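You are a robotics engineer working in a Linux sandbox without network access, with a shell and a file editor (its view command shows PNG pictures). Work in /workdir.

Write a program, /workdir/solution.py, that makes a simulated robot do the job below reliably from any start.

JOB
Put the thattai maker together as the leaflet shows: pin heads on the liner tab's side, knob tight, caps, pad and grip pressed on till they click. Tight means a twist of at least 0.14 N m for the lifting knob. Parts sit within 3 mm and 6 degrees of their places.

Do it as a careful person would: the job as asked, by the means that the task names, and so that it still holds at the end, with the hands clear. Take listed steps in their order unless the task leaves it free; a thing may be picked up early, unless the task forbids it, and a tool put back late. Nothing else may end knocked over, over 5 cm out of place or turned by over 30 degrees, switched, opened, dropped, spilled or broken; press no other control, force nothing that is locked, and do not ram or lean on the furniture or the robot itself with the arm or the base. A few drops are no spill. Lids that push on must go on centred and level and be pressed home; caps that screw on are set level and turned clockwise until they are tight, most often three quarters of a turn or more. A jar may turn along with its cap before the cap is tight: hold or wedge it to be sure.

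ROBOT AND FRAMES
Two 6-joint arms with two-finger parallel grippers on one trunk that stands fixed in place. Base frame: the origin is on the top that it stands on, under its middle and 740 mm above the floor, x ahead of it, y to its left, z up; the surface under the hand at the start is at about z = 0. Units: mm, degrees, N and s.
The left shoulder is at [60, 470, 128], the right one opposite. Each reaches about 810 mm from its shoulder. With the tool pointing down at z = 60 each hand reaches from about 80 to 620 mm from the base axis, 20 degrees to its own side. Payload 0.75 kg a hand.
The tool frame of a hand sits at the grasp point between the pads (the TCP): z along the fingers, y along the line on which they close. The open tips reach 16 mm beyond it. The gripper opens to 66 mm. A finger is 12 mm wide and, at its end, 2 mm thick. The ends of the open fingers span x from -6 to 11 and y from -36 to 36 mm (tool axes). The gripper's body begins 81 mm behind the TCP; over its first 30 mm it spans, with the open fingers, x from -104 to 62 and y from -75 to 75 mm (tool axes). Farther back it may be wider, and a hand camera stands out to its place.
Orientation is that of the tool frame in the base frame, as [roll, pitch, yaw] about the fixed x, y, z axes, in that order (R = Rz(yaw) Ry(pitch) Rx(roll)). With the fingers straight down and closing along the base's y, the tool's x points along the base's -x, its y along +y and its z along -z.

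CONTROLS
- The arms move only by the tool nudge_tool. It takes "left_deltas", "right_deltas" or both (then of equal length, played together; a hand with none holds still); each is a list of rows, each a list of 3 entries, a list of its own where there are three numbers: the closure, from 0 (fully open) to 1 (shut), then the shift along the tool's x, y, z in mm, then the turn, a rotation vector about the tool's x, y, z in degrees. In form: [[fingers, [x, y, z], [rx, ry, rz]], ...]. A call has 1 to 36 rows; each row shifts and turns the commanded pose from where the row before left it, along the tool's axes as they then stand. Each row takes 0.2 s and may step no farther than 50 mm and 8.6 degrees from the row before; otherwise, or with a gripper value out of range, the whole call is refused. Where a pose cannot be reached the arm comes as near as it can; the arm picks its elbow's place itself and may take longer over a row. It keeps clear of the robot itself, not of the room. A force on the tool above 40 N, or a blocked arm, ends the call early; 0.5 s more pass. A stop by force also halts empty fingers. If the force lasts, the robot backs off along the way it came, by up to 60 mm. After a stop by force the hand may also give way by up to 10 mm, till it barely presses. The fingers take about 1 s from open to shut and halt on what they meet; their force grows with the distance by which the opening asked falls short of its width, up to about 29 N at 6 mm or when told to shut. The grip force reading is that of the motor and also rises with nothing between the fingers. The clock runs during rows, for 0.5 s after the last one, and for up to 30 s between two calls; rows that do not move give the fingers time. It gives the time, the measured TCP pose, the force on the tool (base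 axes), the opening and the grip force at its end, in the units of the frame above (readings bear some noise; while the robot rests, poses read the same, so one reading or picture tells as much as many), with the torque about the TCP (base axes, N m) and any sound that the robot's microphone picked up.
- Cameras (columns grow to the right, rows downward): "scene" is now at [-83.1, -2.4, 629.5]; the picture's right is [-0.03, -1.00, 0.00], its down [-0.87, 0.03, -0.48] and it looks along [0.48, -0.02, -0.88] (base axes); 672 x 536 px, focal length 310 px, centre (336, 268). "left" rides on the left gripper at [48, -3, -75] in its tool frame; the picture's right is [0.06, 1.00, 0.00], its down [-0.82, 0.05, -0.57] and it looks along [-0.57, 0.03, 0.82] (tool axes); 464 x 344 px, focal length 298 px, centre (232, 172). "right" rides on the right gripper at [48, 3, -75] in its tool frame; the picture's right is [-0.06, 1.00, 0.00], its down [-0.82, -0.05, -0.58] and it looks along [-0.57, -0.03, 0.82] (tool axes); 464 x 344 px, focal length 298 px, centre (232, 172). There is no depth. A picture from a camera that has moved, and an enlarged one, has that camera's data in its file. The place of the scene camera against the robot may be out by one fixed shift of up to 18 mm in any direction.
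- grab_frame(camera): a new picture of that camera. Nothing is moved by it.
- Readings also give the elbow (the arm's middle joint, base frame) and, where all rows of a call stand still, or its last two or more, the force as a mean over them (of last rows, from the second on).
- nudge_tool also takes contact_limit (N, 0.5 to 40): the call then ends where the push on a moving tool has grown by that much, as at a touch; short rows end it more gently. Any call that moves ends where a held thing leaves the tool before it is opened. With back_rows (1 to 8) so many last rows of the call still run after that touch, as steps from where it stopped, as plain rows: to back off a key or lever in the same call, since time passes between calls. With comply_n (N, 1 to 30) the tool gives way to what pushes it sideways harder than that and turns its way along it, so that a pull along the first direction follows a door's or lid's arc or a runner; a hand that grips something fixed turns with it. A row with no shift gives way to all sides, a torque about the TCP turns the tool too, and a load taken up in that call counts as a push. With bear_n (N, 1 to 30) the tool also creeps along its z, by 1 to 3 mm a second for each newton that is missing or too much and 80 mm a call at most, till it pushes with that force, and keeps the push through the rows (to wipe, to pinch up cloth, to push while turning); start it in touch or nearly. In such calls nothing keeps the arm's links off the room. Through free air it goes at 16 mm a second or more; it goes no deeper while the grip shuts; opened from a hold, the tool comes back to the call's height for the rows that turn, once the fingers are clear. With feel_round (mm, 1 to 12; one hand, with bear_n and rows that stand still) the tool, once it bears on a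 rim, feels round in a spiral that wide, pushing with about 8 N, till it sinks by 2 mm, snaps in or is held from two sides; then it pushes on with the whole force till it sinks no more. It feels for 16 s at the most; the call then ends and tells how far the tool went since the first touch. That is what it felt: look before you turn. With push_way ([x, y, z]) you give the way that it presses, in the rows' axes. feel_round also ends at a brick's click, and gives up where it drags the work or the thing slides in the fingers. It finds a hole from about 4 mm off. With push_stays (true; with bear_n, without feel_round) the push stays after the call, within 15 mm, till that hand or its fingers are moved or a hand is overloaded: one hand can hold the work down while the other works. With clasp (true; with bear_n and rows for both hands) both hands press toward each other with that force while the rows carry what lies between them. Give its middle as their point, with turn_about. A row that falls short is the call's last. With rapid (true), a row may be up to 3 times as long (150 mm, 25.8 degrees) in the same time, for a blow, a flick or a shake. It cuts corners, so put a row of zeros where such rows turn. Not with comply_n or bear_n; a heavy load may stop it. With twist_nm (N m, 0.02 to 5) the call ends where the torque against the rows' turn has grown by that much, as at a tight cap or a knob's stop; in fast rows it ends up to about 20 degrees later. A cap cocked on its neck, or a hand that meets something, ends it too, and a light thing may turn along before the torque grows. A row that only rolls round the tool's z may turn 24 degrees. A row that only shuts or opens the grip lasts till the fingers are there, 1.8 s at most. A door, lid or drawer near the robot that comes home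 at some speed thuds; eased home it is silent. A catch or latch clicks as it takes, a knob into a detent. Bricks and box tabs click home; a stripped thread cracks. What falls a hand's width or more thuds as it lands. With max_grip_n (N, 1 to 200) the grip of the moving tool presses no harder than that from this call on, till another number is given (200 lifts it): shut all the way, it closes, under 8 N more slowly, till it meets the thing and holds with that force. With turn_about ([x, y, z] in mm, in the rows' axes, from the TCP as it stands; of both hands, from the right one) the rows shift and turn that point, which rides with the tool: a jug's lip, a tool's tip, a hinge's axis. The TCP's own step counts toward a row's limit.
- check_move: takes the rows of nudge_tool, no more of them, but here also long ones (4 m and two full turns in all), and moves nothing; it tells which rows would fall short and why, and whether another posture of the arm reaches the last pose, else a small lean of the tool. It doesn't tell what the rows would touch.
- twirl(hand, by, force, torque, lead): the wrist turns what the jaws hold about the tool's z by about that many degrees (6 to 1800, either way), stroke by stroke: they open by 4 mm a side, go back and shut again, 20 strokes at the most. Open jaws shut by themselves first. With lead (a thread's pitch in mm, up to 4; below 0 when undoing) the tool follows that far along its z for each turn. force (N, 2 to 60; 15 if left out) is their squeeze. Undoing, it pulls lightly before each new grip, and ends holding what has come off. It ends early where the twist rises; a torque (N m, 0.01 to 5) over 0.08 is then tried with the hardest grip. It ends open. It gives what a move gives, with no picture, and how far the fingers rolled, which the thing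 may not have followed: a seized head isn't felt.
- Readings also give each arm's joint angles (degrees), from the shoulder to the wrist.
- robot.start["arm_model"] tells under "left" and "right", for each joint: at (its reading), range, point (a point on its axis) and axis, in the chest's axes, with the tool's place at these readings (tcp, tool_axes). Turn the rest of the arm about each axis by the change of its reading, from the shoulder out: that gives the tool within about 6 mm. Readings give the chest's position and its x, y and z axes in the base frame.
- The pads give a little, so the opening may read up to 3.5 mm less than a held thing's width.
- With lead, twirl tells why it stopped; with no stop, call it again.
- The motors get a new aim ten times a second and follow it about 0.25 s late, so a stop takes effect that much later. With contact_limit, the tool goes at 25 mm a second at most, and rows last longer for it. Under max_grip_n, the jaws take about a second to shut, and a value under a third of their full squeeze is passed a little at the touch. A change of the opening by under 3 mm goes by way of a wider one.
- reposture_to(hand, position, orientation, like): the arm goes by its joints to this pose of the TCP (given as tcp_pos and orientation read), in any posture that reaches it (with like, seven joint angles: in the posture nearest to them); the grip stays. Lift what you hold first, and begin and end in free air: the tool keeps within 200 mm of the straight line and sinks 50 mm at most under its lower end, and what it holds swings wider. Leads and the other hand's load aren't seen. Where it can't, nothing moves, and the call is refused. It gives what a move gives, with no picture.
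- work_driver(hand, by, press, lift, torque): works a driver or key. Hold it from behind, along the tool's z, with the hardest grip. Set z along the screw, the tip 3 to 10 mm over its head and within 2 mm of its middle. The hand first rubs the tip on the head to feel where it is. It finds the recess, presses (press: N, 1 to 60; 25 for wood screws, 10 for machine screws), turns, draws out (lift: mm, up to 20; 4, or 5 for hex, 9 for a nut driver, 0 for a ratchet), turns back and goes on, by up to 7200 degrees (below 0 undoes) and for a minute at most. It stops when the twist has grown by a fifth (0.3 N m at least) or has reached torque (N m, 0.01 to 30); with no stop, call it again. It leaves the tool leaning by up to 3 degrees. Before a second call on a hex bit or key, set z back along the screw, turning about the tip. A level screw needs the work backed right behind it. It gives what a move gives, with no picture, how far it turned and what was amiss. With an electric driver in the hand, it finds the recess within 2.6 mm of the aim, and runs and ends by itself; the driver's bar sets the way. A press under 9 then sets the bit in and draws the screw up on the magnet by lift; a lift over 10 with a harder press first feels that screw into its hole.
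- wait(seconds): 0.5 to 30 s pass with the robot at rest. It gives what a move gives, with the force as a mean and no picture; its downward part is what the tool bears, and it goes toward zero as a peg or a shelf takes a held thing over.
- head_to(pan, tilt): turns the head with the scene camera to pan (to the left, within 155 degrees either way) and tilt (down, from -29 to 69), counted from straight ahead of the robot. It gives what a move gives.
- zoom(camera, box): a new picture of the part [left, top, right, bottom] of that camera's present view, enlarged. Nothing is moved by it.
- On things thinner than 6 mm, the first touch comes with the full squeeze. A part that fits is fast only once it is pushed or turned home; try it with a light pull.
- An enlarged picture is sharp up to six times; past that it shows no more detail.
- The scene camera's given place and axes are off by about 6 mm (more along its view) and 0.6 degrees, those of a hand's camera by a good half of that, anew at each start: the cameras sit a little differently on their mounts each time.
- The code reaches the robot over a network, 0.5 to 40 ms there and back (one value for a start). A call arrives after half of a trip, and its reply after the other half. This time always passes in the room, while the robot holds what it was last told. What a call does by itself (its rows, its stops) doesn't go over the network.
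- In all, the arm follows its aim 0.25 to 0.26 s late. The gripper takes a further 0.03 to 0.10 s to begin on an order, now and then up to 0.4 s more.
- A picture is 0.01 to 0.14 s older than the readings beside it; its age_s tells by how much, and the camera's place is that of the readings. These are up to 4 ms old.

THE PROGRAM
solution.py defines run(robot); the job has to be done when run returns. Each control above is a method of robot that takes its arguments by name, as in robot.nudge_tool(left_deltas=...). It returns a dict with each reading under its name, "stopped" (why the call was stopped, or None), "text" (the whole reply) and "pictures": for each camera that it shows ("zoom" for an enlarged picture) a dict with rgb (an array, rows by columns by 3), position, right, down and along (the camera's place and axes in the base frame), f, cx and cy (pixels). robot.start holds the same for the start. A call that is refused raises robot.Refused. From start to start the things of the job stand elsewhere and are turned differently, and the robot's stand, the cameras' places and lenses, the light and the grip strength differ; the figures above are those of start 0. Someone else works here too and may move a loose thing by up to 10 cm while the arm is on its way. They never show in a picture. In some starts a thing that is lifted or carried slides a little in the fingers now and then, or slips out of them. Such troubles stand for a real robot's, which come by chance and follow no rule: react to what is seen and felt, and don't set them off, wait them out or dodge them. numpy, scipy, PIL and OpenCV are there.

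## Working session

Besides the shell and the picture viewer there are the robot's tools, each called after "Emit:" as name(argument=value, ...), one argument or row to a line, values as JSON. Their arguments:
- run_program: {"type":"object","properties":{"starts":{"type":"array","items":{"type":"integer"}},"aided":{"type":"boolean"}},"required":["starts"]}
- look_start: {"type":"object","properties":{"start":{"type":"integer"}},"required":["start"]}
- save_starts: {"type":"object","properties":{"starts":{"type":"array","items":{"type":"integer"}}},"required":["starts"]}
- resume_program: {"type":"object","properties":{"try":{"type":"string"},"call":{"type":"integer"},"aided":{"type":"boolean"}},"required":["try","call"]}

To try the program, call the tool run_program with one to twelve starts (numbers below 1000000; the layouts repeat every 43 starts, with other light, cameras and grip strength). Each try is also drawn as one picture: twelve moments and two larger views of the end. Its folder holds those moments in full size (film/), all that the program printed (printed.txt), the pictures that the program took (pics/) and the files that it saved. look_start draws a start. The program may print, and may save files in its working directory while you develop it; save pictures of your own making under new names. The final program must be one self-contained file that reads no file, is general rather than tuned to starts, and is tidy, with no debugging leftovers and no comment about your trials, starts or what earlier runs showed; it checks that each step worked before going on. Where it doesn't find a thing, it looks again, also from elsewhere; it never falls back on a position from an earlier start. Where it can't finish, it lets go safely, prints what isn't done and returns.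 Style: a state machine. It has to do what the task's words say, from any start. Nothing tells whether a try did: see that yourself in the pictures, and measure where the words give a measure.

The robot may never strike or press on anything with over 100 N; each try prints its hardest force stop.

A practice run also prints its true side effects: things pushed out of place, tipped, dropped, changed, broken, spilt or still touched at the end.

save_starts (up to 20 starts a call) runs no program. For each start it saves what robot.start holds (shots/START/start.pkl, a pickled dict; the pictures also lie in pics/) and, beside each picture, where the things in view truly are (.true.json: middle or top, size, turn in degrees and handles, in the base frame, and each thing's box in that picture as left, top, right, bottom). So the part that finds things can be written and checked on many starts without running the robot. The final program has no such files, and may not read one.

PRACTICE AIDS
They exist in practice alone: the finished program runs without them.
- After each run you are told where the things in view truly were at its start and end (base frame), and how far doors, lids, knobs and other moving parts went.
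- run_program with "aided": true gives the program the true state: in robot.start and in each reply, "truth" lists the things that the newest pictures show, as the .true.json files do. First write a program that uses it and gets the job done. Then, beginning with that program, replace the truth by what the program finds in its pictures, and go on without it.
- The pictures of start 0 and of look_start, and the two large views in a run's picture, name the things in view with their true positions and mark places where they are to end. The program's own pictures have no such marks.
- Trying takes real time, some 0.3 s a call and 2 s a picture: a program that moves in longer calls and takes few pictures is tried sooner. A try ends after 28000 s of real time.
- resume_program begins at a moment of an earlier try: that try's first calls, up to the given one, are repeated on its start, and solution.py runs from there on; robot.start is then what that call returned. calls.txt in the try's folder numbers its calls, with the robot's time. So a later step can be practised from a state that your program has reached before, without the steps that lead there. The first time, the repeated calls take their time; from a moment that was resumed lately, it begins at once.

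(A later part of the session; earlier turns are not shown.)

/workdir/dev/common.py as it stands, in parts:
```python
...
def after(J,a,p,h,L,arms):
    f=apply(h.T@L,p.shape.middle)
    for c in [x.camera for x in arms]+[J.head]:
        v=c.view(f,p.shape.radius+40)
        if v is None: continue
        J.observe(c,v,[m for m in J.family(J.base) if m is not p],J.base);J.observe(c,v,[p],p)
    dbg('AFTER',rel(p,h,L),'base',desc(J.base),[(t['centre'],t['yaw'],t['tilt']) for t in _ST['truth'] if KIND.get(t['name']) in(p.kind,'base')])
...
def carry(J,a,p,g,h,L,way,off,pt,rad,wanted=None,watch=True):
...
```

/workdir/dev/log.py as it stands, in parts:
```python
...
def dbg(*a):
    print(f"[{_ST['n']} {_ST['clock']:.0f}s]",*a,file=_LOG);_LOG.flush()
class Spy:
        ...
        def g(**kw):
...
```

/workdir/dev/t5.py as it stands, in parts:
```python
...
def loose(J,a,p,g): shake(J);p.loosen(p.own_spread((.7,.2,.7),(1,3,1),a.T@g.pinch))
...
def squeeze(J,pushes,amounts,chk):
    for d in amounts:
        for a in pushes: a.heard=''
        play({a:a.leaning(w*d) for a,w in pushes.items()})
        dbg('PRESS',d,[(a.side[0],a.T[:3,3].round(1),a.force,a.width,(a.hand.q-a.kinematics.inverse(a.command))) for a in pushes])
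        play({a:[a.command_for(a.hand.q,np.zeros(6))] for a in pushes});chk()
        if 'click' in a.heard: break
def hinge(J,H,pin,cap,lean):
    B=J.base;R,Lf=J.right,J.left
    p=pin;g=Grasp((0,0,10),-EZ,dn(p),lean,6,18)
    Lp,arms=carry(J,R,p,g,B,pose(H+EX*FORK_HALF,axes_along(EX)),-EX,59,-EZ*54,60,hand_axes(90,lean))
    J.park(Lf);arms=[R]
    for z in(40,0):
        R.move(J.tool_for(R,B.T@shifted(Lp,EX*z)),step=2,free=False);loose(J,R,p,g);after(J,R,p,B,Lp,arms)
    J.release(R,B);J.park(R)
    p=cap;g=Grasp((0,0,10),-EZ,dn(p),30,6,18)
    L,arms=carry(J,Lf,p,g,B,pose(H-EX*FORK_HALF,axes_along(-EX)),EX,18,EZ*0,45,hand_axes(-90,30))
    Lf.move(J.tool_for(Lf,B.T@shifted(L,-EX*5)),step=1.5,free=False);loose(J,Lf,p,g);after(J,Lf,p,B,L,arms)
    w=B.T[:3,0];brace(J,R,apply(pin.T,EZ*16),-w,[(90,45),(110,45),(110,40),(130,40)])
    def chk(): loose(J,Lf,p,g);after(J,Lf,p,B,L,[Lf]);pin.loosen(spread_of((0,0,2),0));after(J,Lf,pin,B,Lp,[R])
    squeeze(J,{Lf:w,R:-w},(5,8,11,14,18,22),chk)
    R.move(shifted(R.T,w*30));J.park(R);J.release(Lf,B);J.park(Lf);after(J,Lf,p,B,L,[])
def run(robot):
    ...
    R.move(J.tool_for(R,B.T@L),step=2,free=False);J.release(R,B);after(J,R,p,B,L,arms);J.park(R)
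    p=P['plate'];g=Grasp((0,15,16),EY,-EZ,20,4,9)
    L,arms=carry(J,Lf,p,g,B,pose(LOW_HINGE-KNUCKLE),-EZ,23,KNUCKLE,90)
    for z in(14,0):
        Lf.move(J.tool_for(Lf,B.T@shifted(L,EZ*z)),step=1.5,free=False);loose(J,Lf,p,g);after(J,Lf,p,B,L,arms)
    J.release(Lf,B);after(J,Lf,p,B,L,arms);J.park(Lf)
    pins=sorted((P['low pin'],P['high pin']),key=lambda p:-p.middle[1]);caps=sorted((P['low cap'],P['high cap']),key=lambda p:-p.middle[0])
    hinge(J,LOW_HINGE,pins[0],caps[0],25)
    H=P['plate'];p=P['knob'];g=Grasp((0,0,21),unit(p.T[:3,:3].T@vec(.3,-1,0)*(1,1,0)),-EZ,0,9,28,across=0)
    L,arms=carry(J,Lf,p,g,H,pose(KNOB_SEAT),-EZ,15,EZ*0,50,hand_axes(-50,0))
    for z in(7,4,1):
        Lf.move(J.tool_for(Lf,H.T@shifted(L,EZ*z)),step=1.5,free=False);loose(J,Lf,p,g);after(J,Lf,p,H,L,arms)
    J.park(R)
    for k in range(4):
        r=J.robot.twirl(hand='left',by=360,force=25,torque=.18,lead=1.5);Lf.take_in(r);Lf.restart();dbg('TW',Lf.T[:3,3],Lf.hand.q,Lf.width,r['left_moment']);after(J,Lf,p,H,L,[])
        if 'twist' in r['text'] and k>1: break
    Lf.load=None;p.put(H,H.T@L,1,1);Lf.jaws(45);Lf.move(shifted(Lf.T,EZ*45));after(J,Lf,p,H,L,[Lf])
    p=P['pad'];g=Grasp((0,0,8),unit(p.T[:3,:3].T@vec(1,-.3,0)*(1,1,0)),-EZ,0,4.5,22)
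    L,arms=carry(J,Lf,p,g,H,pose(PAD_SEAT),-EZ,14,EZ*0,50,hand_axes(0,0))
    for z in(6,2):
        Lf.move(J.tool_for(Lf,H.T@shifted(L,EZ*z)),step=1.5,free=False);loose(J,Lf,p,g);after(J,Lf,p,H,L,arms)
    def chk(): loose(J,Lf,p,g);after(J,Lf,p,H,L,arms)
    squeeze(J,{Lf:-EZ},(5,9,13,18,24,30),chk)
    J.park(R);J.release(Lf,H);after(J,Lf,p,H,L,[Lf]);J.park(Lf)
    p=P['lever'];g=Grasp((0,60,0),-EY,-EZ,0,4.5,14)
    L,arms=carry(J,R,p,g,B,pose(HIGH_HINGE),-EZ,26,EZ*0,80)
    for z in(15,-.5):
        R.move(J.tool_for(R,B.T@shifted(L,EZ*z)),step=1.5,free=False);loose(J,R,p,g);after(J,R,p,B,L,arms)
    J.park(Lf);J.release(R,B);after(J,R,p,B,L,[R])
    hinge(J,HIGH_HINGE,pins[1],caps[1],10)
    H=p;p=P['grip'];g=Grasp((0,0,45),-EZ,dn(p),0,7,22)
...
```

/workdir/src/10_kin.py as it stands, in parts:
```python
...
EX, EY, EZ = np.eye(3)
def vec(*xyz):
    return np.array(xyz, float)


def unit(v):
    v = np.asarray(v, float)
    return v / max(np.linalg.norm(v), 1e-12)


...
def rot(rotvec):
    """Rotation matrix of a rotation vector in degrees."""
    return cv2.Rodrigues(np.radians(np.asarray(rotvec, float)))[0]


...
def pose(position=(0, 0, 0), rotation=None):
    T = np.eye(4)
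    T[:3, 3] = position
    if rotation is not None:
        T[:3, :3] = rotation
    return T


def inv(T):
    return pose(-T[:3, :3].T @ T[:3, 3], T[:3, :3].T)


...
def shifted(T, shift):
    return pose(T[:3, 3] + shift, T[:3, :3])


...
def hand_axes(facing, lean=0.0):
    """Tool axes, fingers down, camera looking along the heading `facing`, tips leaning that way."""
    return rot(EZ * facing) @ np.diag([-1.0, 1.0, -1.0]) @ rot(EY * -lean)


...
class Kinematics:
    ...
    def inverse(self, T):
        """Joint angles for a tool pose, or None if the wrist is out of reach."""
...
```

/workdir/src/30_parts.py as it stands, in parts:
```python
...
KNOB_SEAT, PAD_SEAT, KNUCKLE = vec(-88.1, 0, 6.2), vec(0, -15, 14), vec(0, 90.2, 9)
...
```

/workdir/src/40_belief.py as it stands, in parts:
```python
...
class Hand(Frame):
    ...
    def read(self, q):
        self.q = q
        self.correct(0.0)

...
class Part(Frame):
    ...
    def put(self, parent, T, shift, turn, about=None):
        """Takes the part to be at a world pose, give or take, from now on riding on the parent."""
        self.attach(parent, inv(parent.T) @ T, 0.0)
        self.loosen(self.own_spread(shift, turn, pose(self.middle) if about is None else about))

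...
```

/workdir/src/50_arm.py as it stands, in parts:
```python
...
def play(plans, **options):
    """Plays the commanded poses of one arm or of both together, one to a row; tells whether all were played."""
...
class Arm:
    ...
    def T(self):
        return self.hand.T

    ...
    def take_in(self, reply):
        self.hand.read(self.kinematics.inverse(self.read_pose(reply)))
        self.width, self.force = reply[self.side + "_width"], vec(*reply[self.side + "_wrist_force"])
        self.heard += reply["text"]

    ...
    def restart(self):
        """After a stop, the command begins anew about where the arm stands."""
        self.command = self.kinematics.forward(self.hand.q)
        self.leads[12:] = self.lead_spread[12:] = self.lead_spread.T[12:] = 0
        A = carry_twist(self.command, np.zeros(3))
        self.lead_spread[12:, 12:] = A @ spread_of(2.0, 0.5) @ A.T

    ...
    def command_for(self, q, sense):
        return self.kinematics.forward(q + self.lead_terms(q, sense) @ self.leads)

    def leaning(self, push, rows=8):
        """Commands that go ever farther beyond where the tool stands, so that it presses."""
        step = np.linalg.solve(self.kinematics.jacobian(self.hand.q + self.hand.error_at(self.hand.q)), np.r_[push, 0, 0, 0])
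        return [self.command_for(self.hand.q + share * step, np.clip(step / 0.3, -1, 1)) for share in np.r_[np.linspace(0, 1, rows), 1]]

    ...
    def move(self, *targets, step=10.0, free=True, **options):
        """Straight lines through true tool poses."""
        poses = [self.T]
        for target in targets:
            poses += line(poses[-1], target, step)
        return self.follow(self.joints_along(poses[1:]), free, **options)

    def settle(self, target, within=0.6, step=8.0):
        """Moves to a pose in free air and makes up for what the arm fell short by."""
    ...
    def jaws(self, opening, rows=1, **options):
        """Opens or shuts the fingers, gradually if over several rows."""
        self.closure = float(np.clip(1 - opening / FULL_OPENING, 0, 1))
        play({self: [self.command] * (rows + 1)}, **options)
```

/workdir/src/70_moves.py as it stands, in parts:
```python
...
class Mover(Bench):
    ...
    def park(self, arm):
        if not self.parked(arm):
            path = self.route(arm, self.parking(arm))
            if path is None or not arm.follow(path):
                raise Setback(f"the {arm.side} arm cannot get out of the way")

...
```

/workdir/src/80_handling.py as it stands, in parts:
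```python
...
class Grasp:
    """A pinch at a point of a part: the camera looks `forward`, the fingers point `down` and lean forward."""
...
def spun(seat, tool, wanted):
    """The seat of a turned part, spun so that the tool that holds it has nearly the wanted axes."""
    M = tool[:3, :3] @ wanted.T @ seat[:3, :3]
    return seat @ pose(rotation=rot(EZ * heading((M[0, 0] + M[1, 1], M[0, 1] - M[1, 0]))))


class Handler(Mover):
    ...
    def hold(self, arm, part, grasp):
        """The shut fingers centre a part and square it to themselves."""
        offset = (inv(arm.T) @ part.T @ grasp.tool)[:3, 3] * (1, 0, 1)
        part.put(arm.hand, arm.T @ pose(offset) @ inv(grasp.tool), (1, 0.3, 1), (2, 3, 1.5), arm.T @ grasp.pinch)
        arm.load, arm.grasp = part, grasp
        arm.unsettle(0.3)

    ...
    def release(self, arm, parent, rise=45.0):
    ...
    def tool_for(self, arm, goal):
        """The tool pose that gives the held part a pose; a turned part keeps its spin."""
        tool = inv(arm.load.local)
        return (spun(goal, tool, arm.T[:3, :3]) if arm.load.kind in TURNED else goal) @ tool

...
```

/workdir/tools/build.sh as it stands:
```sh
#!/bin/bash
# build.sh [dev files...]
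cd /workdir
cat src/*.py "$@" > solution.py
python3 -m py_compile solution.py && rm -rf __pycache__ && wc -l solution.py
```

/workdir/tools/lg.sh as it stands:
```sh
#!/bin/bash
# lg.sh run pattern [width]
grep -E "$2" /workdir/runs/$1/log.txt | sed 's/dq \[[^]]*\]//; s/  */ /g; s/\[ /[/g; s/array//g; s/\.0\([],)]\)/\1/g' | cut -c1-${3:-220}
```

```bash
cd /workdir
python3 - <<'EOF'
s=open('dev/t5.py').read()
s=s.replace("""        for a in pushes: a.heard=''
        play(""","""        for a in pushes: a.heard=''
        play(""").replace("if 'click' in a.heard: break","if 'heard' in a.heard: break")
s=s.replace("(5,8,11,14,18,22),chk)\n    R.move(shifted(R.T,w*30))","(3,5,7,9,12),chk)\n    R.move(shifted(R.T,w*30))")
a=s.index("    H=P['plate'];p=P['knob']");b=s.index("    p=P['pad']")
s=s[:a]+'''    H=P['plate'];p=P['knob'];g=Grasp((0,0,21),unit(p.T[:3,:3].T@vec(.3,-1,0)*(1,1,0)),-EZ,0,7,28,across=0)
    L,arms=carry(J,Lf,p,g,H,pose(KNOB_SEAT),-EZ,15,EZ*0,50,hand_axes(60,0))
    dbg('q',Lf.hand.q)
    for z in(7,3):
        Lf.move(J.tool_for(Lf,H.T@shifted(L,EZ*z)),step=1.5,free=False);loose(J,Lf,p,g);after(J,Lf,p,H,L,arms)
    def turn(by,step,**k):
        n=int(np.ceil(abs(by)/step));q0=Lf.hand.q
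        r=J.robot.nudge_tool(left_deltas=[[Lf.closure,[0,0,0],[0,0,by/n]]]*n,**k);Lf.take_in(r)
        Lf.command=Lf.command@pose(rotation=rot(EZ*by))
        dbg('TW',by,k,Lf.T[:3,3],'dq',Lf.hand.q-q0,'lag',Lf.hand.q-Lf.kinematics.inverse(Lf.command),Lf.width,r['left_moment'],Lf.force)
        if r['stopped']: Lf.restart()
        return r['stopped']
    stop=None
    for stroke in range(7):
        while Lf.hand.q[5]>-100 and not stop:
            stop=turn(60,10,twist_nm=.08);loose(J,Lf,p,g);after(J,Lf,p,H,L,arms[1:])
        if stop: break
        Lf.load=None;p.put(H,p.T,1,1)
        play({Lf:[Lf.command_for(Lf.hand.q,np.zeros(6))]});Lf.jaws(40);turn(Lf.hand.q[5]-150,20)
        after(J,Lf,p,H,L,arms)
        Lf.settle(spun(p.T,g.tool,Lf.T[:3,:3])@g.tool,1,2);Lf.jaws(0);J.hold(Lf,p,g) if 0 else None
        p.put(Lf.hand,Lf.T@inv(g.tool),1,2);Lf.load=p
        play({Lf:Lf.leaning(-EZ*3)})
    for t in(.12,.16,.2,.25):
        turn(30,2,twist_nm=t);loose(J,Lf,p,g);after(J,Lf,p,H,L,arms[1:])
    J.park(R)
    J.release(Lf,H);after(J,Lf,p,H,L,[Lf])
'''+s[b:]
s=s.replace("(5,9,13,18,24,30)","(3,6,9,13,18,24,30)")
open('dev/t6.py','w').write(s)
EOF
tools/build.sh dev/log.py dev/common.py dev/t6.py
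```

```text
1455 solution.py
```

Emit:
run_program(
  starts=[27,22],
  aided=true,
)

```text
start 27: the program crashed; ended at 795 s after 511 calls; force stops 0; side effects: none; picture: runs/018_start27/film.png
truly, at the start (base frame, mm): hinged base middle [310.0, -42.0, 47.0], turned -90.0 degrees; liner disc middle [370.0, -307.0, 24.0], turned -90.0 degrees; top plate middle [362.0, 214.0, 23.0], turned -90.0 degrees; lever arm middle [240.0, -282.0, 32.0], turned 180.0 degrees; hinge pin middle [170.0, -232.0, 32.0], turned 89.0 degrees; hinge pin middle [170.0, -342.0, 32.0], turned 89.0 degrees; pressure pad middle [364.0, 90.0, 19.0], turned -112.0 degrees; lifting knob middle [83.0, 228.0, 14.0], turned -90.0 degrees; hand grip middle [172.0, 195.0, 34.0], turned -90.0 degrees; pin cap middle [217.0, 78.0, 32.0], turned -90.0 degrees; pin cap middle [162.0, 78.0, 32.0], turned -90.0 degrees; teal parts board middle [291.0, -41.0, 16.0], turned -90.0 degrees; thattai maker leaflet middle [603.0, 65.0, 133.0], turned -85.0 degrees
truly, at the end (base frame, mm): hinged base middle [311.0, -44.0, 47.0], turned -91.0 degrees; liner disc middle [313.0, -59.0, 44.0], turned -91.0 degrees; top plate middle [327.0, -28.0, 45.0], turned -92.0 degrees; lever arm middle [302.0, -42.0, 71.0], turned -91.0 degrees; hinge pin middle [170.0, -342.0, 32.0], turned 5.0 degrees; pressure pad middle [297.0, -43.0, 57.0], turned -101.0 degrees; lifting knob middle [314.0, 45.0, 55.0], turned 49.0 degrees; hand grip middle [173.0, 195.0, 34.0], turned -90.0 degrees; pin cap middle [162.0, 78.0, 32.0], turned -62.0 degrees; teal parts board middle [291.0, -42.0, 16.0], turned -90.0 degrees; thattai maker leaflet middle [603.0, 65.0, 133.0], turned -85.0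 degrees
Traceback (most recent call last):
  File "solution.py", line 1446, in run
    hinge(J,HIGH_HINGE,pins[1],caps[1],10)
    ~~~~~^^^^^^^^^^^^^^^^^^^^^^^^^^^^^^^^^
  File "solution.py", line 1383, in hinge
    Lp,arms=carry(J,R,p,g,B,pose(H+EX*FORK_HALF,axes_along(EX)),-EX,59,-EZ*54,60,hand_axes(90,lean))
            ~~~~~^^^^^^^^^^^^^^^^^^^^^^^^^^^^^^^^^^^^^^^^^^^^^^^^^^^^^^^^^^^^^^^^^^^^^^^^^^^^^^^^^^^
  File "solution.py", line 1352, in carry
    J.pick(a,p,g)
    ~~~~~~^^^^^^^
  File "solution.py", line 1193, in pick
    self.travel(arm, shifted(part.T @ grasp.tool, EZ * 45))
    ~~~~~~~~~~~^^^^^^^^^^^^^^^^^^^^^^^^^^^^^^^^^^^^^^^^^^^^
  File "solution.py", line 1096, in travel
    raise Setback(f"there is no clear way for the {arm.side} arm")
<run_path>.Setback: there is no clear way for the right arm

start 22: the program crashed; ended at 670 s after 439 calls; force stops 0; side effects: tp pad is still touched; picture: runs/018_start22/film.png
truly, at the start (base frame, mm): hinged base middle [353.0, -43.0, 47.0], turned -90.0 degrees; liner disc middle [395.0, -312.0, 24.0], turned -81.0 degrees; top plate middle [405.0, 212.0, 23.0], turned -90.0 degrees; lever arm middle [282.0, -284.0, 32.0], turned 180.0 degrees; hinge pin middle [212.0, -233.0, 32.0], turned 89.0 degrees; hinge pin middle [212.0, -343.0, 32.0], turned 89.0 degrees; pressure pad middle [154.0, 156.0, 7.0], turned -131.0 degrees; lifting knob middle [343.0, 330.0, 26.0], turned 143.0 degrees; hand grip middle [216.0, 193.0, 34.0], turned -90.0 degrees; pin cap middle [260.0, 76.0, 32.0], turned -90.0 degrees; pin cap middle [205.0, 77.0, 32.0], turned -90.0 degrees; teal parts board middle [334.0, -43.0, 16.0], turned -90.0 degrees; thattai maker leaflet middle [671.0, -72.0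, 133.0], turned -90.0 degrees
truly, at the end (base frame, mm): hinged base middle [358.0, -49.0, 47.0], turned -95.0 degrees; liner disc middle [358.0, -64.0, 44.0], turned -95.0 degrees; top plate middle [376.0, -36.0, 45.0], turned -96.0 degrees; lever arm middle [282.0, -284.0, 32.0], turned 180.0 degrees; hinge pin middle [448.0, -61.0, 44.0], turned -127.0 degrees; hinge pin middle [212.0, -344.0, 32.0], turned 5.0 degrees; pressure pad middle [155.0, 157.0, 52.0], turned -131.0 degrees; lifting knob middle [368.0, 38.0, 55.0], turned -79.0 degrees; hand grip middle [216.0, 193.0, 34.0], turned -68.0 degrees; pin cap middle [452.0, -28.0, 43.0], turned -99.0 degrees; pin cap middle [205.0, 77.0, 32.0], turned -53.0 degrees; teal parts board middle [334.0, -44.0, 16.0], turned -90.0 degrees; checked cloth middle [649.0, -399.0, 16.0], its own corners [[683.0, -364.0, 1.0], [625.0, -300.0, 3.0], [592.0, -469.0, 7.0], [747.0, -483.0, 1.0]], 29% lying open
Traceback (most recent call last):
  File "solution.py", line 1435, in run
    L,arms=carry(J,Lf,p,g,H,pose(PAD_SEAT),-EZ,14,EZ*0,50,hand_axes(0,0))
           ~~~~~^^^^^^^^^^^^^^^^^^^^^^^^^^^^^^^^^^^^^^^^^^^^^^^^^^^^^^^^^
  File "solution.py", line 1354, in carry
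    J.travel(a,shifted(h.T@shifted(L,-way*(off+8))@g.tool,EZ*(10 if way[2] else 0)))
    ~~~~~~~~^^^^^^^^^^^^^^^^^^^^^^^^^^^^^^^^^^^^^^^^^^^^^^^^^^^^^^^^^^^^^^^^^^^^^^^^
  File "solution.py", line 1096, in travel
    raise Setback(f"there is no clear way for the {arm.side} arm")
<run_path>.Setback: there is no clear way for the left arm
```

```bash
cd /workdir && tools/lg.sh 018_start27 '=====|AFTER|PRESS|>>|TW' 200 | sed 's/ base \[.*tilt [0-9.]* / /' | sed -n '/===== cap/,$p' | cut -c1-190
```

```text
[130 269s] ===== cap
[155 310s] AFTER cap at [-5.45 0.12 -0.21] rot [-1.05 0.43 0.47] [([310, -42, 47], -90, 0), ([402, -7, 44], -41, 89), ([162, 78, 32], -90, 88)]
[162 328s] PRESS 3 [('l', ([409.3, -0.6, 55.2]), ([-7.1, 7.7, -0.3]), 17, ([-0.19, -0.33, 0.13, -0.16, 0.34, -0.06])), ('r', ([410.3, -88.6, 51.1]), ([-6.7, -5.5, 1.7]), 0, ([-0.3 , -0.26, 0
[165 329s] AFTER cap at [-3.1 -0.42 -0.55] rot [-1.13 0.45 0.38] [([310, -42, 47], -90, 0), ([401, -9, 44], -44, 89), ([162, 78, 32], -90, 88)]
[167 329s] AFTER pin at [-0.43 -1.01 0.22] rot [-1.67 -0.39 -0.12] [([310, -42, 47], -90, 0), ([401, -44, 43], -178, 90), ([170, -342, 32], 89, 90)]
[168 332s] >> nudge_tool stopped= None heard: snap
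[168 332s] PRESS 5 [('l', ([409.4, -3.2, 55.7]), ([-10.6, 12.9, 2.2]), 17, ([-0.32, -0.35, -0.16, -0.6 , 0.92, 0.37])), ('r', ([414.1, -89.7, 47.9]), ([-5.3, -7.4, 1.2]), 0, ([-0.58, -0.09, 
[171 333s] AFTER cap at [-0.37 0.43 1.1 ] rot [-1.31 0.41 0.45] [([310, -42, 47], -90, 0), ([402, -12, 45], -44, 89), ([162, 78, 32], -90, 88)]
[173 333s] AFTER pin at [-0.27 -1.05 0.21] rot [-1.69 -0.35 -0.17] [([310, -42, 47], -90, 0), ([401, -44, 44], -88, 89), ([170, -342, 32], 89, 90)]
[181 357s] AFTER cap at [-0.74 -0.53 0.31] rot [-1.28 0.47 0.62] [([310, -42, 47], -90, 0), ([402, -12, 43], -25, 90), ([162, 78, 32], -90, 88)]
[181 357s] ===== knob
[208 404s] AFTER knob at [0.24 -0.15 7.06] rot [0.92 1.37 -0.74] [([310, -42, 47], -90, 0), ([312, 46, 62], 43, 0)]
[212 407s] AFTER knob at [1.27 -0.17 7.08] rot [0.79 1.65 -0.31] [([310, -42, 47], -90, 0), ([312, 46, 61], 43, 0)]
[213 410s] TW 60 {'twist_nm': 0.08} [318.41 51.66 77.63] lag [-0.11 -0.24 -0.66 -0.06 1.01 0.65] 26.7 [0.14, 0.1, 0.05] [-2.5 3.2 9.9]
[215 410s] AFTER knob at [1.22 -0.01 6.96] rot [1.96 0.43 -59.9 ] [([310, -42, 47], -90, 0), ([312, 46, 61], -16, 0)]
[216 413s] TW 60 {'twist_nm': 0.08} [318.74 52.12 77.73] lag [-0.07 -0.19 -0.71 -0.39 1.2 0.59] 26.7 [0, -0.12, -0.01] [-3.7 6.1 4.8]
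[218 413s] AFTER knob at [-0.73 0.13 5.89] rot [-1.05 -0.02 -120.5 ] [([310, -42, 47], -90, 0), ([312, 45, 61], -76, 0)]
[219 416s] TW 60 {'twist_nm': 0.08} [319.93 52.89 76.76] lag [-0.17 -0.1 -0.83 -0.41 1.22 0.53] 26.7 [0.19, 0.15, 0.03] [-2.8 5.9 1.7]
[221 416s] AFTER knob at [0.74 -0.25 6.9 ] rot [3.1 -2.53 179.6 ] [([310, -42, 47], -90, 0), ([312, 45, 61], -136, 0)]
[222 419s] TW 60 {'twist_nm': 0.08} [318.66 51.18 77.23] lag [-0.18 -0.01 -0.88 -0.4 1.15 0.77] 26.7 [0.2, -0.01, 0.03] [-1.6 3.8 0.3]
[224 419s] AFTER knob at [0.85 -0.23 5.91] rot [0.3 -1.98 119.58] [([310, -42, 47], -90, 0), ([312, 46, 60], 164, 0)]
[227 425s] TW -270.834046505943 {} [320.1 51.38 76.76] lag [-0.05 0.01 -0.66 -0.24 0.92 -0.14] 40.5 [0.03, -0.12, -0.03] [-1.2 2.1 -0.4]
[230 425s] AFTER knob at [1.02 0.11 6.07] rot [1.07 -1.24 119.61] [([310, -42, 47], -90, 0), ([311, 46, 61], 164, 0)]
[234 433s] TW 60 {'twist_nm': 0.08} [317.78 50.88 75.5 ] lag [-0.03 -0.43 -0.93 -0.2 1.17 0.68] 26.7 [0, -0.04, 0.03] [-0.2 2.5 8.6]
[236 433s] AFTER knob at [0.78 0.11 6.42] rot [1.87 1.49 -27.75] [([310, -42, 47], -90, 0), ([312, 45, 61], 104, 0)]
[237 436s] TW 60 {'twist_nm': 0.08} [318.34 51.84 75.91] lag [-0.1 -0.45 -0.85 -0.23 1.28 0.57] 26.7 [0.22, 0.1, 0] [-2. 1.5 7.2]
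[239 436s] AFTER knob at [-0.05 -0.06 5.74] rot [-1.09 1.25 -87.85] [([310, -42, 47], -91, 0), ([313, 45, 60], 44, 0)]
[240 439s] TW 60 {'twist_nm': 0.08} [319.92 52.07 75.49] lag [-0.32 -0.52 -0.7 -0.14 1.09 0.61] 26.7 [0.07, 0.27, 0.07] [-1. 4.6 4.5]
[242 439s] AFTER knob at [-1.11 0.42 5.36] rot [-2.89 3.01 -147.51] [([310, -42, 47], -91, 0), ([313, 45, 60], -16, 0)]
[243 442s] TW 60 {'twist_nm': 0.08} [320.5 51.47 75.05] lag [-0.38 -0.41 -0.86 -0.18 0.88 0.22] 26.7 [0.18, 0.13, -0.01] [0.7 -0.5 7. ]
[245 442s] AFTER knob at [1.06 0.06 6.2 ] rot [2.38 -2.58 151.64] [([310, -42, 47], -91, 0), ([313, 45, 60], -76, 0)]
[246 445s] TW 60 {'twist_nm': 0.08} [318.91 49.6 75.41] lag [-0.3 -0.31 -0.98 -0.04 0.81 0.49] 26.7 [-0.04, 0.22, 0.04] [-0.1 0.4 3.9]
[248 445s] AFTER knob at [1.1 -0.11 5.75] rot [1.45 -1.35 91.76] [([310, -42, 47], -91, 0), ([312, 45, 60], -136, 0)]
[251 451s] TW -297.694559956588 {} [320.5 49.19 76.19] lag [-0.13 -0.04 -0.62 -0.19 0.77 -0.26] 40.5 [0.04, -0.02, -0.03] [-0.5 1. 0.1]
[254 451s] AFTER knob at [1.4 -0.07 5.47] rot [1.75 -0.4 91.76] [([310, -42, 47], -91, 0), ([312, 45, 60], -136, 0)]
[259 462s] TW 60 {'twist_nm': 0.08} [317.39 49.8 74.73] lag [-0.03 -0.3 -1.16 -0.15 1.51 0.57] 26.7 [0.21, -0.08, 0.06] [-0.4 0.4 7.6]
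[261 462s] AFTER knob at [1.2 -0.08 5.78] rot [1.71 1.76 -29.21] [([310, -42, 47], -91, 0), ([313, 45, 60], 165, 0)]
[262 464s] TW 60 {'twist_nm': 0.08} [319.52 50.98 75.24] lag [-0.24 -0.36 -1. -0.13 1.44 0.44] 26.7 [-0.06, -0.01, 0.07] [-1.1 3.5 6.8]
[264 464s] AFTER knob at [0.38 -0.27 5.09] rot [-1.57 1.37 -88.72] [([311, -43, 47], -91, 0), ([314, 44, 60], 105, 0)]
[265 467s] TW 60 {'twist_nm': 0.08} [321.32 51.33 74.56] lag [-0.44 -0.37 -0.9 -0.27 1.3 0.74] 26.7 [0.13, 0.09, 0.06] [-0.9 5.4 5.5]
[267 467s] AFTER knob at [-1.36 0.48 4.36] rot [-3.43 2.35 -148.07] [([311, -43, 47], -91, 0), ([314, 44, 59], 45, 0)]
[268 470s] TW 60 {'twist_nm': 0.08} [322. 50.54 74.17] lag [-0.47 -0.34 -0.93 -0.35 0.93 0.38] 26.7 [-0.09, -0.09, 0.03] [-2.5 5.2 1.4]
[270 470s] AFTER knob at [1.08 -0.34 5.32] rot [2.84 -1.53 150.89] [([311, -43, 47], -91, 0), ([313, 44, 59], -15, 0)]
[271 472s] TW 60 {'twist_nm': 0.08} [319.41 48.04 74.7 ] lag [-0.28 -0.22 -1.12 -0.23 0.89 0.72] 26.7 [-0.14, 0.1, 0.01] [-0.5 2.1 0.9]
[273 472s] AFTER knob at [1.08 -0.65 5.03] rot [2.42 -0.57 90.86] [([311, -43, 47], -91, 0), ([312, 44, 59], -75, 0)]
[276 479s] TW -298.82959051949337 {} [320.86 47.75 75.64] lag [-0.1 0.05 -0.9 -0.2 0.93 -0.19] 40.5 [-0.1, -0.12, 0.04] [-2.7 5.5 -0.1]
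[279 479s] AFTER knob at [1.2 -0.36 4.77] rot [2.46 0.15 90.86] [([311, -43, 47], -91, 0), ([312, 44, 59], -75, 0)]
[285 491s] TW 60 {'twist_nm': 0.08} [318.89 49.15 73.52] lag [-0.12 -0.31 -1.25 -0.25 1.08 0.39] 26.5 [-0.04, -0.09, 0.03] [-0.7 1.6 7.9]
[287 491s] AFTER knob at [1.44 -1.03 4.81] rot [1.58 1.75 -30.21] [([311, -43, 47], -91, 0), ([312, 44, 59], -135, 0)]
[288 493s] TW 60 {'twist_nm': 0.08} [318.58 49.35 74.05] lag [-0.19 -0.27 -1.26 -0.16 1.24 0.49] 26.7 [-0.11, 0.1, 0.02] [-1.4 1.9 6.1]
[290 493s] AFTER knob at [0.43 -0.85 4.19] rot [-1.29 1.81 -89.94] [([311, -43, 47], -91, 0), ([313, 44, 59], 165, 0)]
[291 496s] TW 60 {'twist_nm': 0.08} [319.72 49.81 73.79] lag [-0.27 -0.31 -1.19 -0.23 1.16 0.46] 26.7 [0.08, -0.13, 0.05] [-1. 2.2 3.6]
[293 496s] AFTER knob at [-0.55 -0.38 3.99] rot [-3.8 2. -150.01] [([311, -43, 47], -91, 0), ([313, 44, 59], 105, 0)]
[294 499s] TW 60 {'twist_nm': 0.08} [319.77 49.84 73.32] lag [-0.29 -0.31 -1.13 -0.26 0.98 0.52] 26.5 [-0.01, -0.12, 0.06] [2.1 -3.7 6.4]
[296 499s] AFTER knob at [1.24 -1.32 4.42] rot [3.33 -1.03 149.77] [([311, -43, 47], -91, 0), ([312, 44, 58], 45, 0)]
[297 502s] TW 60 {'twist_nm': 0.08} [318.27 48.49 73.32] lag [-0.29 -0.23 -1.17 -0.04 0.93 0.66] 26.5 [-0.27, 0.19, 0.06] [-0.2 2.4 3.2]
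[299 502s] AFTER knob at [1.05 -1.09 4.03] rot [2.28 -0.56 89.93] [([311, -43, 47], -91, 0), ([312, 44, 58], -15, 0)]
[302 508s] TW -299.4965057577159 {} [319.14 49.26 72.48] lag [-0.12 0.1 -0.78 -0.25 0.9 -0.13] 40.5 [-0.04, -0.04, 0.02] [-1.5 2.4 0.1]
[305 508s] AFTER knob at [1.32 -0.67 3.98] rot [2.41 0.21 89.96] [([311, -43, 47], -91, 0), ([312, 44, 58], -15, 0)]
[310 517s] TW 60 {'twist_nm': 0.08} [319. 49.21 73.26] lag [-0.11 -0.31 -1.27 -0.23 1.17 0.45] 26.7 [-0.23, -0.12, 0] [-1.2 2.9 3.1]
[312 517s] AFTER knob at [1.49 -1.39 4.13] rot [1.47 1.89 -30.6 ] [([311, -43, 47], -91, 0), ([312, 44, 58], -74, 0)]
[313 520s] TW 60 {'twist_nm': 0.08} [318.76 48.88 73.44] lag [-0.18 -0.24 -1.33 -0.18 1.23 0.57] 26.7 [-0.1, 0.1, 0.01] [-1. 3.3 4.7]
[315 520s] AFTER knob at [0.47 -0.91 3.38] rot [-0.98 1.85 -90.16] [([311, -43, 47], -91, 0), ([312, 44, 58], -133, 0)]
[316 522s] TW 60 {'twist_nm': 0.08} [319.44 49.15 72.79] lag [-0.18 -0.19 -1.36 -0.26 1.21 0.42] 26.7 [0.19, -0.06, 0.01] [1.6 -1.2 5.1]
[318 522s] AFTER knob at [-0.28 -0.54 3.36] rot [-3.65 2.17 -150.3 ] [([311, -43, 47], -91, 0), ([313, 44, 58], 167, 0)]
[319 526s] TW 60 {'twist_nm': 0.08} [319.58 49.24 72.61] lag [-0.22 -0.17 -1.32 -0.24 1.09 0.75] 26.7 [-0.05, 0.01, 0.07] [0.5 1.1 4.5]
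[321 526s] AFTER knob at [1.24 -1.13 3.73] rot [3.23 -1.05 149.92] [([311, -43, 47], -91, 0), ([313, 44, 58], 108, 0)]
[322 528s] TW 60 {'twist_nm': 0.08} [318.72 48.56 72.93] lag [-0.2 -0.17 -1.29 -0.24 1.03 0.67] 26.7 [-0.08, 0.09, 0.02] [-1.1 2.1 2.8]
[324 528s] AFTER knob at [1.15 -0.76 3.42] rot [2.35 -0.43 89.81] [([311, -43, 47], -91, 0), ([313, 44, 57], 48, 0)]
[327 534s] TW -299.78094581799814 {} [319.86 48.39 72.31] lag [-0.07 0.17 -1. -0.28 1.02 -0. ] 39.7 [0.05, 0.12, 0.03] [-0.7 -0.9 0.7]
[330 534s] AFTER knob at [1.48 -0.42 3.22] rot [2.44 0.22 89.88] [([311, -43, 47], -91, 0), ([313, 44, 57], 48, 0)]
[337 547s] TW 60 {'twist_nm': 0.08} [319.05 48.67 71.81] lag [-0.08 -0.17 -1.44 -0.15 1.53 0.61] 26.7 [-0.16, -0.23, 0] [-2.3 3.6 6.7]
[339 547s] AFTER knob at [1.35 -0.83 3.36] rot [1.56 1.74 -29.81] [([311, -43, 47], -91, 0), ([313, 44, 57], -13, 0)]
[340 550s] TW 60 {'twist_nm': 0.08} [319.14 49.29 72.2 ] lag [-0.13 -0.24 -1.2 -0.19 1.38 0.58] 26.7 [-0.21, -0.11, 0.05] [-3.3 4.7 6.7]
[342 550s] AFTER knob at [0.29 -0.67 2.65] rot [-1.51 1.76 -89.79] [([311, -43, 47], -91, 0), ([313, 44, 57], -73, 0)]
[343 553s] TW 60 {'twist_nm': 0.08} [320.05 49.41 71.79] lag [-0.2 -0.17 -1.27 -0.25 1.42 0.74] 26.7 [0.07, -0.1, 0.07] [-2.5 5.2 3.1]
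[345 553s] AFTER knob at [-0.5 -0.32 2.41] rot [-3.63 2.05 -149.62] [([311, -43, 47], -91, 0), ([313, 44, 57], -133, 0)]
[346 556s] TW 60 {'twist_nm': 0.08} [320.67 49.43 71.9 ] lag [-0.32 -0.14 -1.35 -0.15 1.31 0.57] 26.7 [-0.01, -0.15, 0.05] [-0.1 1.1 2.5]
[348 556s] AFTER knob at [1.31 -0.93 3.04] rot [3.42 -1.25 150.12] [([311, -43, 47], -91, 0), ([313, 44, 57], 167, 0)]
[349 558s] TW 60 {'twist_nm': 0.08} [319.13 48.24 71.94] lag [-0.23 -0.15 -1.28 -0.21 1.14 0.58] 26.7 [-0.05, 0.15, 0.04] [0.8 -1. 1.7]
[351 558s] AFTER knob at [1.06 -0.58 2.65] rot [2.37 -0.47 89.99] [([311, -43, 47], -91, 0), ([313, 44, 57], 106, 0)]
[354 565s] TW -299.4240801343643 {} [320.42 48.61 71.06] lag [-0.11 0.19 -0.98 -0.21 1.01 -0.06] 40.5 [0.1, 0.12, 0.03] [0.5 -1.6 0.9]
[357 565s] AFTER knob at [1.48 -0.36 2.39] rot [2.52 0.16 90.03] [([311, -43, 47], -91, 0), ([313, 44, 57], 106, 0)]
[364 578s] TW 60 {'twist_nm': 0.08} [320.24 49.23 70.82] lag [-0.17 -0.12 -1.24 -0.19 1.26 0.69] 26.7 [-0.23, -0.16, 0.06] [-1.6 1.8 3.6]
[366 578s] AFTER knob at [1.1 -0.26 2.59] rot [1.71 1.76 -29.77] [([311, -43, 47], -91, 0), ([314, 44, 57], 47, 0)]
[367 581s] TW 60 {'twist_nm': 0.08} [320.03 48.82 71.7 ] lag [-0.16 -0.07 -1.26 -0.25 1.29 0.64] 26.7 [-0.04, 0.22, 0.04] [0.1 2.2 2.5]
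[369 581s] AFTER knob at [-0.11 -0.06 1.83] rot [-1.46 2.08 -89.64] [([311, -43, 47], -91, 0), ([314, 44, 56], -13, 0)]
[370 584s] TW 60 {'twist_nm': 0.08} [320.96 49.25 70.88] lag [-0.19 -0.02 -1.28 -0.32 1.25 0.45] 26.7 [-0.14, -0.28, 0.06] [-3.1 5.4 0.7]
[372 584s] AFTER knob at [-0.92 0.25 1.32] rot [-3.36 2.32 -149.91] [([311, -43, 47], -91, 0), ([314, 44, 56], -74, 0)]
[373 587s] TW 60 {'twist_nm': 0.08} [321.12 49.53 70.67] lag [-0.25 0.01 -1.32 -0.29 1.21 0.44] 26.5 [-0.11, -0.17, 0.01] [0.9 -1.5 4. ]
[375 587s] AFTER knob at [0.75 -0.21 2.17] rot [3.35 -1.1 149.87] [([311, -43, 47], -91, 0), ([314, 44, 56], -133, 0)]
[376 590s] TW 60 {'twist_nm': 0.08} [320.12 48.6 71.11] lag [-0.31 0.01 -1.29 -0.06 1.13 0.33] 26.7 [-0.32, -0.05, 0.01] [-1.2 2.7 0.2]
[378 590s] AFTER knob at [0.67 0.03 1.96] rot [2.69 -0.17 89.97] [([311, -43, 47], -91, 0), ([314, 44, 56], 166, 0)]
[381 596s] TW -299.84392070580213 {} [321.07 48.51 71.72] lag [-0.14 0.28 -1.07 -0.17 1.24 -0.25] 40.5 [0.09, 0.1, 0.02] [-0.9 1.7 -0.4]
[384 596s] AFTER knob at [0.95 -0.11 1.41] rot [2.65 0.5 90.02] [([311, -43, 47], -91, 0), ([313, 44, 56], 166, 0)]
[391 611s] TW 30 {'twist_nm': 0.12} [319.67 48.56 70.36] lag [-0.13 -0.09 -1.51 -0.27 1.27 0.64] 26.7 [0.07, 0.01, 0.07] [1.3 -1.6 6.8]
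[393 611s] AFTER knob at [0.71 -0.15 1.42] rot [0.85 2.31 0.21] [([311, -43, 47], -91, 0), ([314, 44, 56], 137, 0)]
[394 615s] TW 30 {'twist_nm': 0.16} [319.75 48.87 70.61] lag [-0.1 -0.11 -1.42 -0.33 1.24 0.76] 26.7 [-0.12, -0.08, 0.08] [-1.8 2.2 3.8]
[396 615s] AFTER knob at [0.66 0.01 1.62] rot [1.13 2.15 -29.63] [([311, -43, 47], -91, 0), ([314, 44, 56], 107, 0)]
[397 620s] TW 30 {'twist_nm': 0.2} [320.02 49.12 70.98] lag [-0.15 -0.11 -1.4 -0.31 1.34 0.82] 26.7 [-0.39, -0.12, 0.05] [-2.5 3.6 2. ]
[399 620s] AFTER knob at [0.88 0.21 1.61] rot [1.2 2.27 -59.46] [([311, -43, 47], -91, 0), ([315, 44, 56], 78, 0)]
[400 625s] TW 30 {'twist_nm': 0.25} [320.3 49.36 71.18] lag [-0.26 -0.06 -1.5 -0.24 1.56 2.19] 26.7 [-0.33, 0.02, 0.26] [-2.5 5.2 3.8]
[402 625s] AFTER knob at [-0.13 0.23 1.02] rot [-1.8 1.77 -88.01] [([311, -43, 47], -91, 0), ([315, 44, 55], 50, 0)]
[408 638s] AFTER knob at [0.05 -0.09 1.3 ] rot [-0.99 1.65 -88.08] [([311, -44, 47], -91, 0), ([315, 44, 55], 50, 0)]
[408 638s] ===== pad
[435 687s] AFTER pad at [0.04 0.49 6.08] rot [0.02 -0.07 -0.85] [([311, -44, 47], -91, 0), ([297, -43, 61], -96, 0)]
[436 690s] >> nudge_tool stopped= None heard: snap
[439 690s] AFTER pad at [-0.02 0.13 0.42] rot [-0.16 0.12 -0.68] [([311, -44, 47], -91, 0), ([297, -42, 55], -97, 0)]
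[440 693s] PRESS 3 [('l', ([307.1, -36.2, 68. ]), ([-5. , 11.5, 1.5]), 21.1, ([-0.13, 1.18, -2.89, -0.16, 2.28, -0.05]))]
[444 694s] AFTER pad at [-0.31 0.02 0.31] rot [-0.26 -0.13 -0.59] [([311, -44, 47], -91, 0), ([296, -42, 56], -97, 0)]
[445 697s] PRESS 6 [('l', ([307.6, -36.7, 67.8]), ([3.8, -8. , 9.7]), 21.1, ([-0.13, 0.89, -3.23, -0.22, 2.37, 0.04]))]
[449 698s] AFTER pad at [-0.16 0.07 0.14] rot [0.02 -0.41 -0.36] [([311, -44, 47], -91, 0), ([296, -42, 55], -97, 0)]
[450 701s] PRESS 9 [('l', ([307.7, -36.7, 67.4]), ([1.9, -6. , 13.7]), 21.1, ([-0.15, 0.21, -2.93, -0.19, 2.23, -0.1 ]))]
[454 702s] AFTER pad at [-0.01 0.15 0.24] rot [0.03 -0.74 -0.36] [([311, -44, 47], -91, 0), ([297, -42, 55], -98, 0)]
[455 705s] PRESS 13 [('l', ([308. , -37.2, 67.2]), ([1.7, -4.9, 18.2]), 21.1, ([-0.15, -0.36, -3.22, -0.2 , 2.54, 0. ]))]
[459 706s] AFTER pad at [0.05 0.06 0.52] rot [-0.22 -0.92 -0.43] [([311, -44, 47], -91, 0), ([296, -42, 56], -98, 0)]
[460 709s] PRESS 18 [('l', ([308.2, -36.9, 63.6]), ([0.6, -2.3, 18.2]), 21.1, ([-0.15, -0.56, -3.09, -0.25, 2.47, -0.01]))]
[464 709s] AFTER pad at [0.33 0.48 -0.3 ] rot [0.09 -1.49 -0.34] [([311, -44, 47], -91, 0), ([297, -42, 55], -100, 0)]
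[465 712s] PRESS 24 [('l', ([308.7, -38. , 64.4]), ([-0.1, 0.6, 25.6]), 21.3, ([-0.16, -1.49, -3.24, -0.18, 2.83, 0.13]))]
[466 713s] >> nudge_tool stopped= None heard: pop
[469 713s] AFTER pad at [0.23 0.39 0.28] rot [0.14 -2.45 -0.41] [([311, -44, 47], -91, 0), ([297, -42, 56], -101, 2)]
[475 727s] AFTER pad at [0.19 0.56 0.93] rot [0.2 -1.22 -0.44] [([311, -44, 47], -91, 0), ([297, -43, 57], -101, 0)]
[477 739s] ===== lever
[500 777s] AFTER lever at [-0.4 -0.24 14.66] rot [-0.3 0.36 -0.11] [([311, -44, 47], -91, 0), ([301, -43, 85], -91, 90)]
[504 781s] AFTER lever at [-0.52 0.97 -0.3 ] rot [0.08 0.7 0.17] [([311, -44, 47], -91, 0), ([302, -43, 71], -91, 90)]
[510 793s] AFTER lever at [-0.63 1.02 -0.47] rot [0.08 0.18 0.33] [([311, -44, 47], -91, 0), ([302, -42, 71], -91, 90)]
[510 793s] ===== pin
```

```bash
cd /workdir
tools/lg.sh 018_start22 '=====|AFTER|PRESS|>>' 200 | sed 's/ base \[.*//; s/\[(.l.,.*//' | awk '/AFTER knob/{n++; if(n>3 && n%12) next} {print}' | cut -c1-120; tools/lg.sh 018_start22 'TW' | tail -6 | cut -c1-160
```

```text
[41 96s] ===== liner
[63 131s] AFTER liner at [-0.41 -0.04 0.09] rot [-0.18 0.12 0.12]
[64 138s] ===== plate
[93 186s] AFTER plate at [0.13 0.61 9.29] rot [3.79 0.52 -0.18]
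[97 190s] AFTER plate at [0.23 1.33 -0.43] rot [-0.02 0. 0.23]
[103 196s] AFTER plate at [0.24 1.42 -0.44] rot [0.17 0.11 0.28]
[105 209s] ===== pin
[132 264s] AFTER pin at [41.76 -0.2 0.62] rot [-0.2 0.15 0.03]
[135 270s] AFTER pin at [0.97 0.59 -0.41] rot [-0.33 -0.1 -0.06]
[139 284s] ===== cap
[162 322s] AFTER cap at [-6.79 0.89 -0.86] rot [-0.86 0.49 0.48]
[168 338s] PRESS 3 
[171 339s] AFTER cap at [-5.65 0.25 -1.12] rot [-1.43 0.6 0.17]
[173 339s] AFTER pin at [1.74 0.55 -0.57] rot [-0.33 -0.01 0.33]
[174 342s] PRESS 5 
[177 343s] AFTER cap at [-3.02 -0.07 -1.25] rot [-1.58 0.89 0.2 ]
[179 343s] AFTER pin at [1.01 0.5 -0.52] rot [-0.33 -0.21 0.34]
[180 346s] PRESS 7 
[183 347s] AFTER cap at [0.04 1.17 -1.21] rot [-1.87 1.49 0.39]
[185 347s] AFTER pin at [1.46 0.41 -0.65] rot [-0.33 -0.16 0.48]
[186 350s] PRESS 9 
[189 351s] AFTER cap at [-0.4 0.91 -1.19] rot [-2.36 2.15 0.88]
[191 351s] AFTER pin at [1.02 0.34 -0.61] rot [-0.34 -0.29 0.38]
[192 354s] PRESS 12 
[195 355s] AFTER cap at [-0.47 1.32 -1. ] rot [-2.73 2.59 2.9 ]
[197 355s] AFTER pin at [1.48 0.24 -0.68] rot [-0.38 -0.11 0.27]
[205 381s] AFTER cap at [-0.39 1.33 -0.93] rot [-2.73 2.54 2.69]
[205 381s] ===== knob
[234 428s] AFTER knob at [0.5 -0.08 6.77] rot [0.01 -0.23 -0.22]
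[238 430s] AFTER knob at [0.24 0.05 6.66] rot [0.51 1.19 -0.29]
[241 434s] AFTER knob at [0.17 0.38 6.76] rot [1.62 0.75 -59.58]
[275 468s] AFTER knob at [0.63 -1.09 5.28] rot [1.51 -1.14 99.22]
[328 527s] AFTER knob at [0.3 -0.45 3.5 ] rot [1.84 -0.99 99.14]
[375 574s] AFTER knob at [0.1 0.4 1.88] rot [1.58 -1.16 99.64]
[430 649s] AFTER knob at [-0.42 0.35 0.84] rot [0.54 1.51 -78.2 ]
[430 649s] ===== pad
[400 603s] TW 60 {'twist_nm': 0.08} [381.08 31.59 71.16] lag [-0.22 0.09 -0.7 -0.06 0.4 0.31] 26.5 [-0.28, 0.19, 0.08] [1.3 -1.2 0.8]
[405 609s] TW -299.5123959328946 {} [381.44 32.24 71.53] lag [-0.09 0.64 -0.52 -0.28 0.47 -0.76] 39.4 [-0.15, -0.15, -0.01] [-2.1 4.1 -2.3]
[413 622s] TW 30 {'twist_nm': 0.12} [381.08 32.24 70.21] lag [-0.15 0.07 -1.01 -0.24 0.87 0.27] 26.5 [0.13, 0.11, 0.07] [1.3 -1.5 8.5]
[416 626s] TW 30 {'twist_nm': 0.16} [381.4 32.31 70.48] lag [-0.16 0.02 -0.91 -0.35 0.77 0.32] 26.5 [-0.28, -0.21, 0.06] [-4.6 7.1 2.9]
[419 630s] TW 30 {'twist_nm': 0.2} [381.35 32.14 70.31] lag [-0.18 0.07 -0.93 -0.43 0.8 0.16] 26.5 [-0.36, -0.21, 0.05] [-4.5 7. 2. ]
[422 636s] TW 30 {'twist_nm': 0.25} [381.83 32.3 70.19] lag [-0.28 0.06 -0.9 -0.29 0.77 1.82] 26.5 [-0.32, 0.05, 0.31] [-1.8 1.7 3.9]
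```

```bash
cd /workdir && tools/lg.sh 018_start22 'PRESS|brace' 400 | head -9 | sed 's/(\[-\?[0-9.]*, *-\?[0-9. ]*, *-\?[0-9. ]*, *-\?[0-9. ]*, *-\?[0-9. ]*, *-\?[0-9. ]*\])//g' | cut -c1-170; python3 tools/show.py '018_start22' 172 178 196 -H 1 -c 3 -s 0.9 2>&1 | tail -2
```

```text
[162 322s] brace 90 45 0.13 29 [32.68 30.09 92.61 53.73 47.34 -101.24]
[162 322s] brace 110 45 0.5 25 [30.52 38.63 76.97 46.7 66.97 -108.33]
[162 322s] brace 110 40 1.11 19 [32.06 37.96 75.53 40.82 66.46 -103.37]
[162 322s] brace 130 40 1.48 15 [32.03 48.52 55.73 36.32 85.84 -111.7 ]
[168 338s] PRESS 3 [('l', ([458.4, -11.2, 53.3]), ([-7.3, 8. , 1.2]), 17.2, ), ('r', ([458.4, -100.7, 51.9]), ([-7.8, -5.6, 1.7]), 0, )]
[174 342s] PRESS 5 [('l', ([458.2, -13.7, 53. ]), ([-9.1, 9.9, 1.3]), 17.2, ), ('r', ([460.4, -100. , 49.5]), ([-8. , -6.2, 2.3]), 0, )]
[180 346s] PRESS 7 [('l', ([459.2, -17.5, 53.1]), ([-12.5, 14.1, 2.9]), 17.2, ), ('r', ([463.8, -99. , 46.3]), ([-6.6, -5.2, 1.2]), 0, )]
[186 350s] PRESS 9 [('l', ([460.6, -20.2, 53.5]), ([-14.2, 17. , 3.5]), 17.2, ), ('r', ([468.6, -97.6, 43. ]), ([-8.5, -8.4, 2.1]), 0, )]
[192 354s] PRESS 12 [('l', ([463.1, -25.8, 53.2]), ([-13.1, 15.5, 2.1]), 17.2, ), ('r', ([473.2, -90.4, 41.9]), ([-6.4, -5.5, 2.1]), 0, )]
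no pic 1
```

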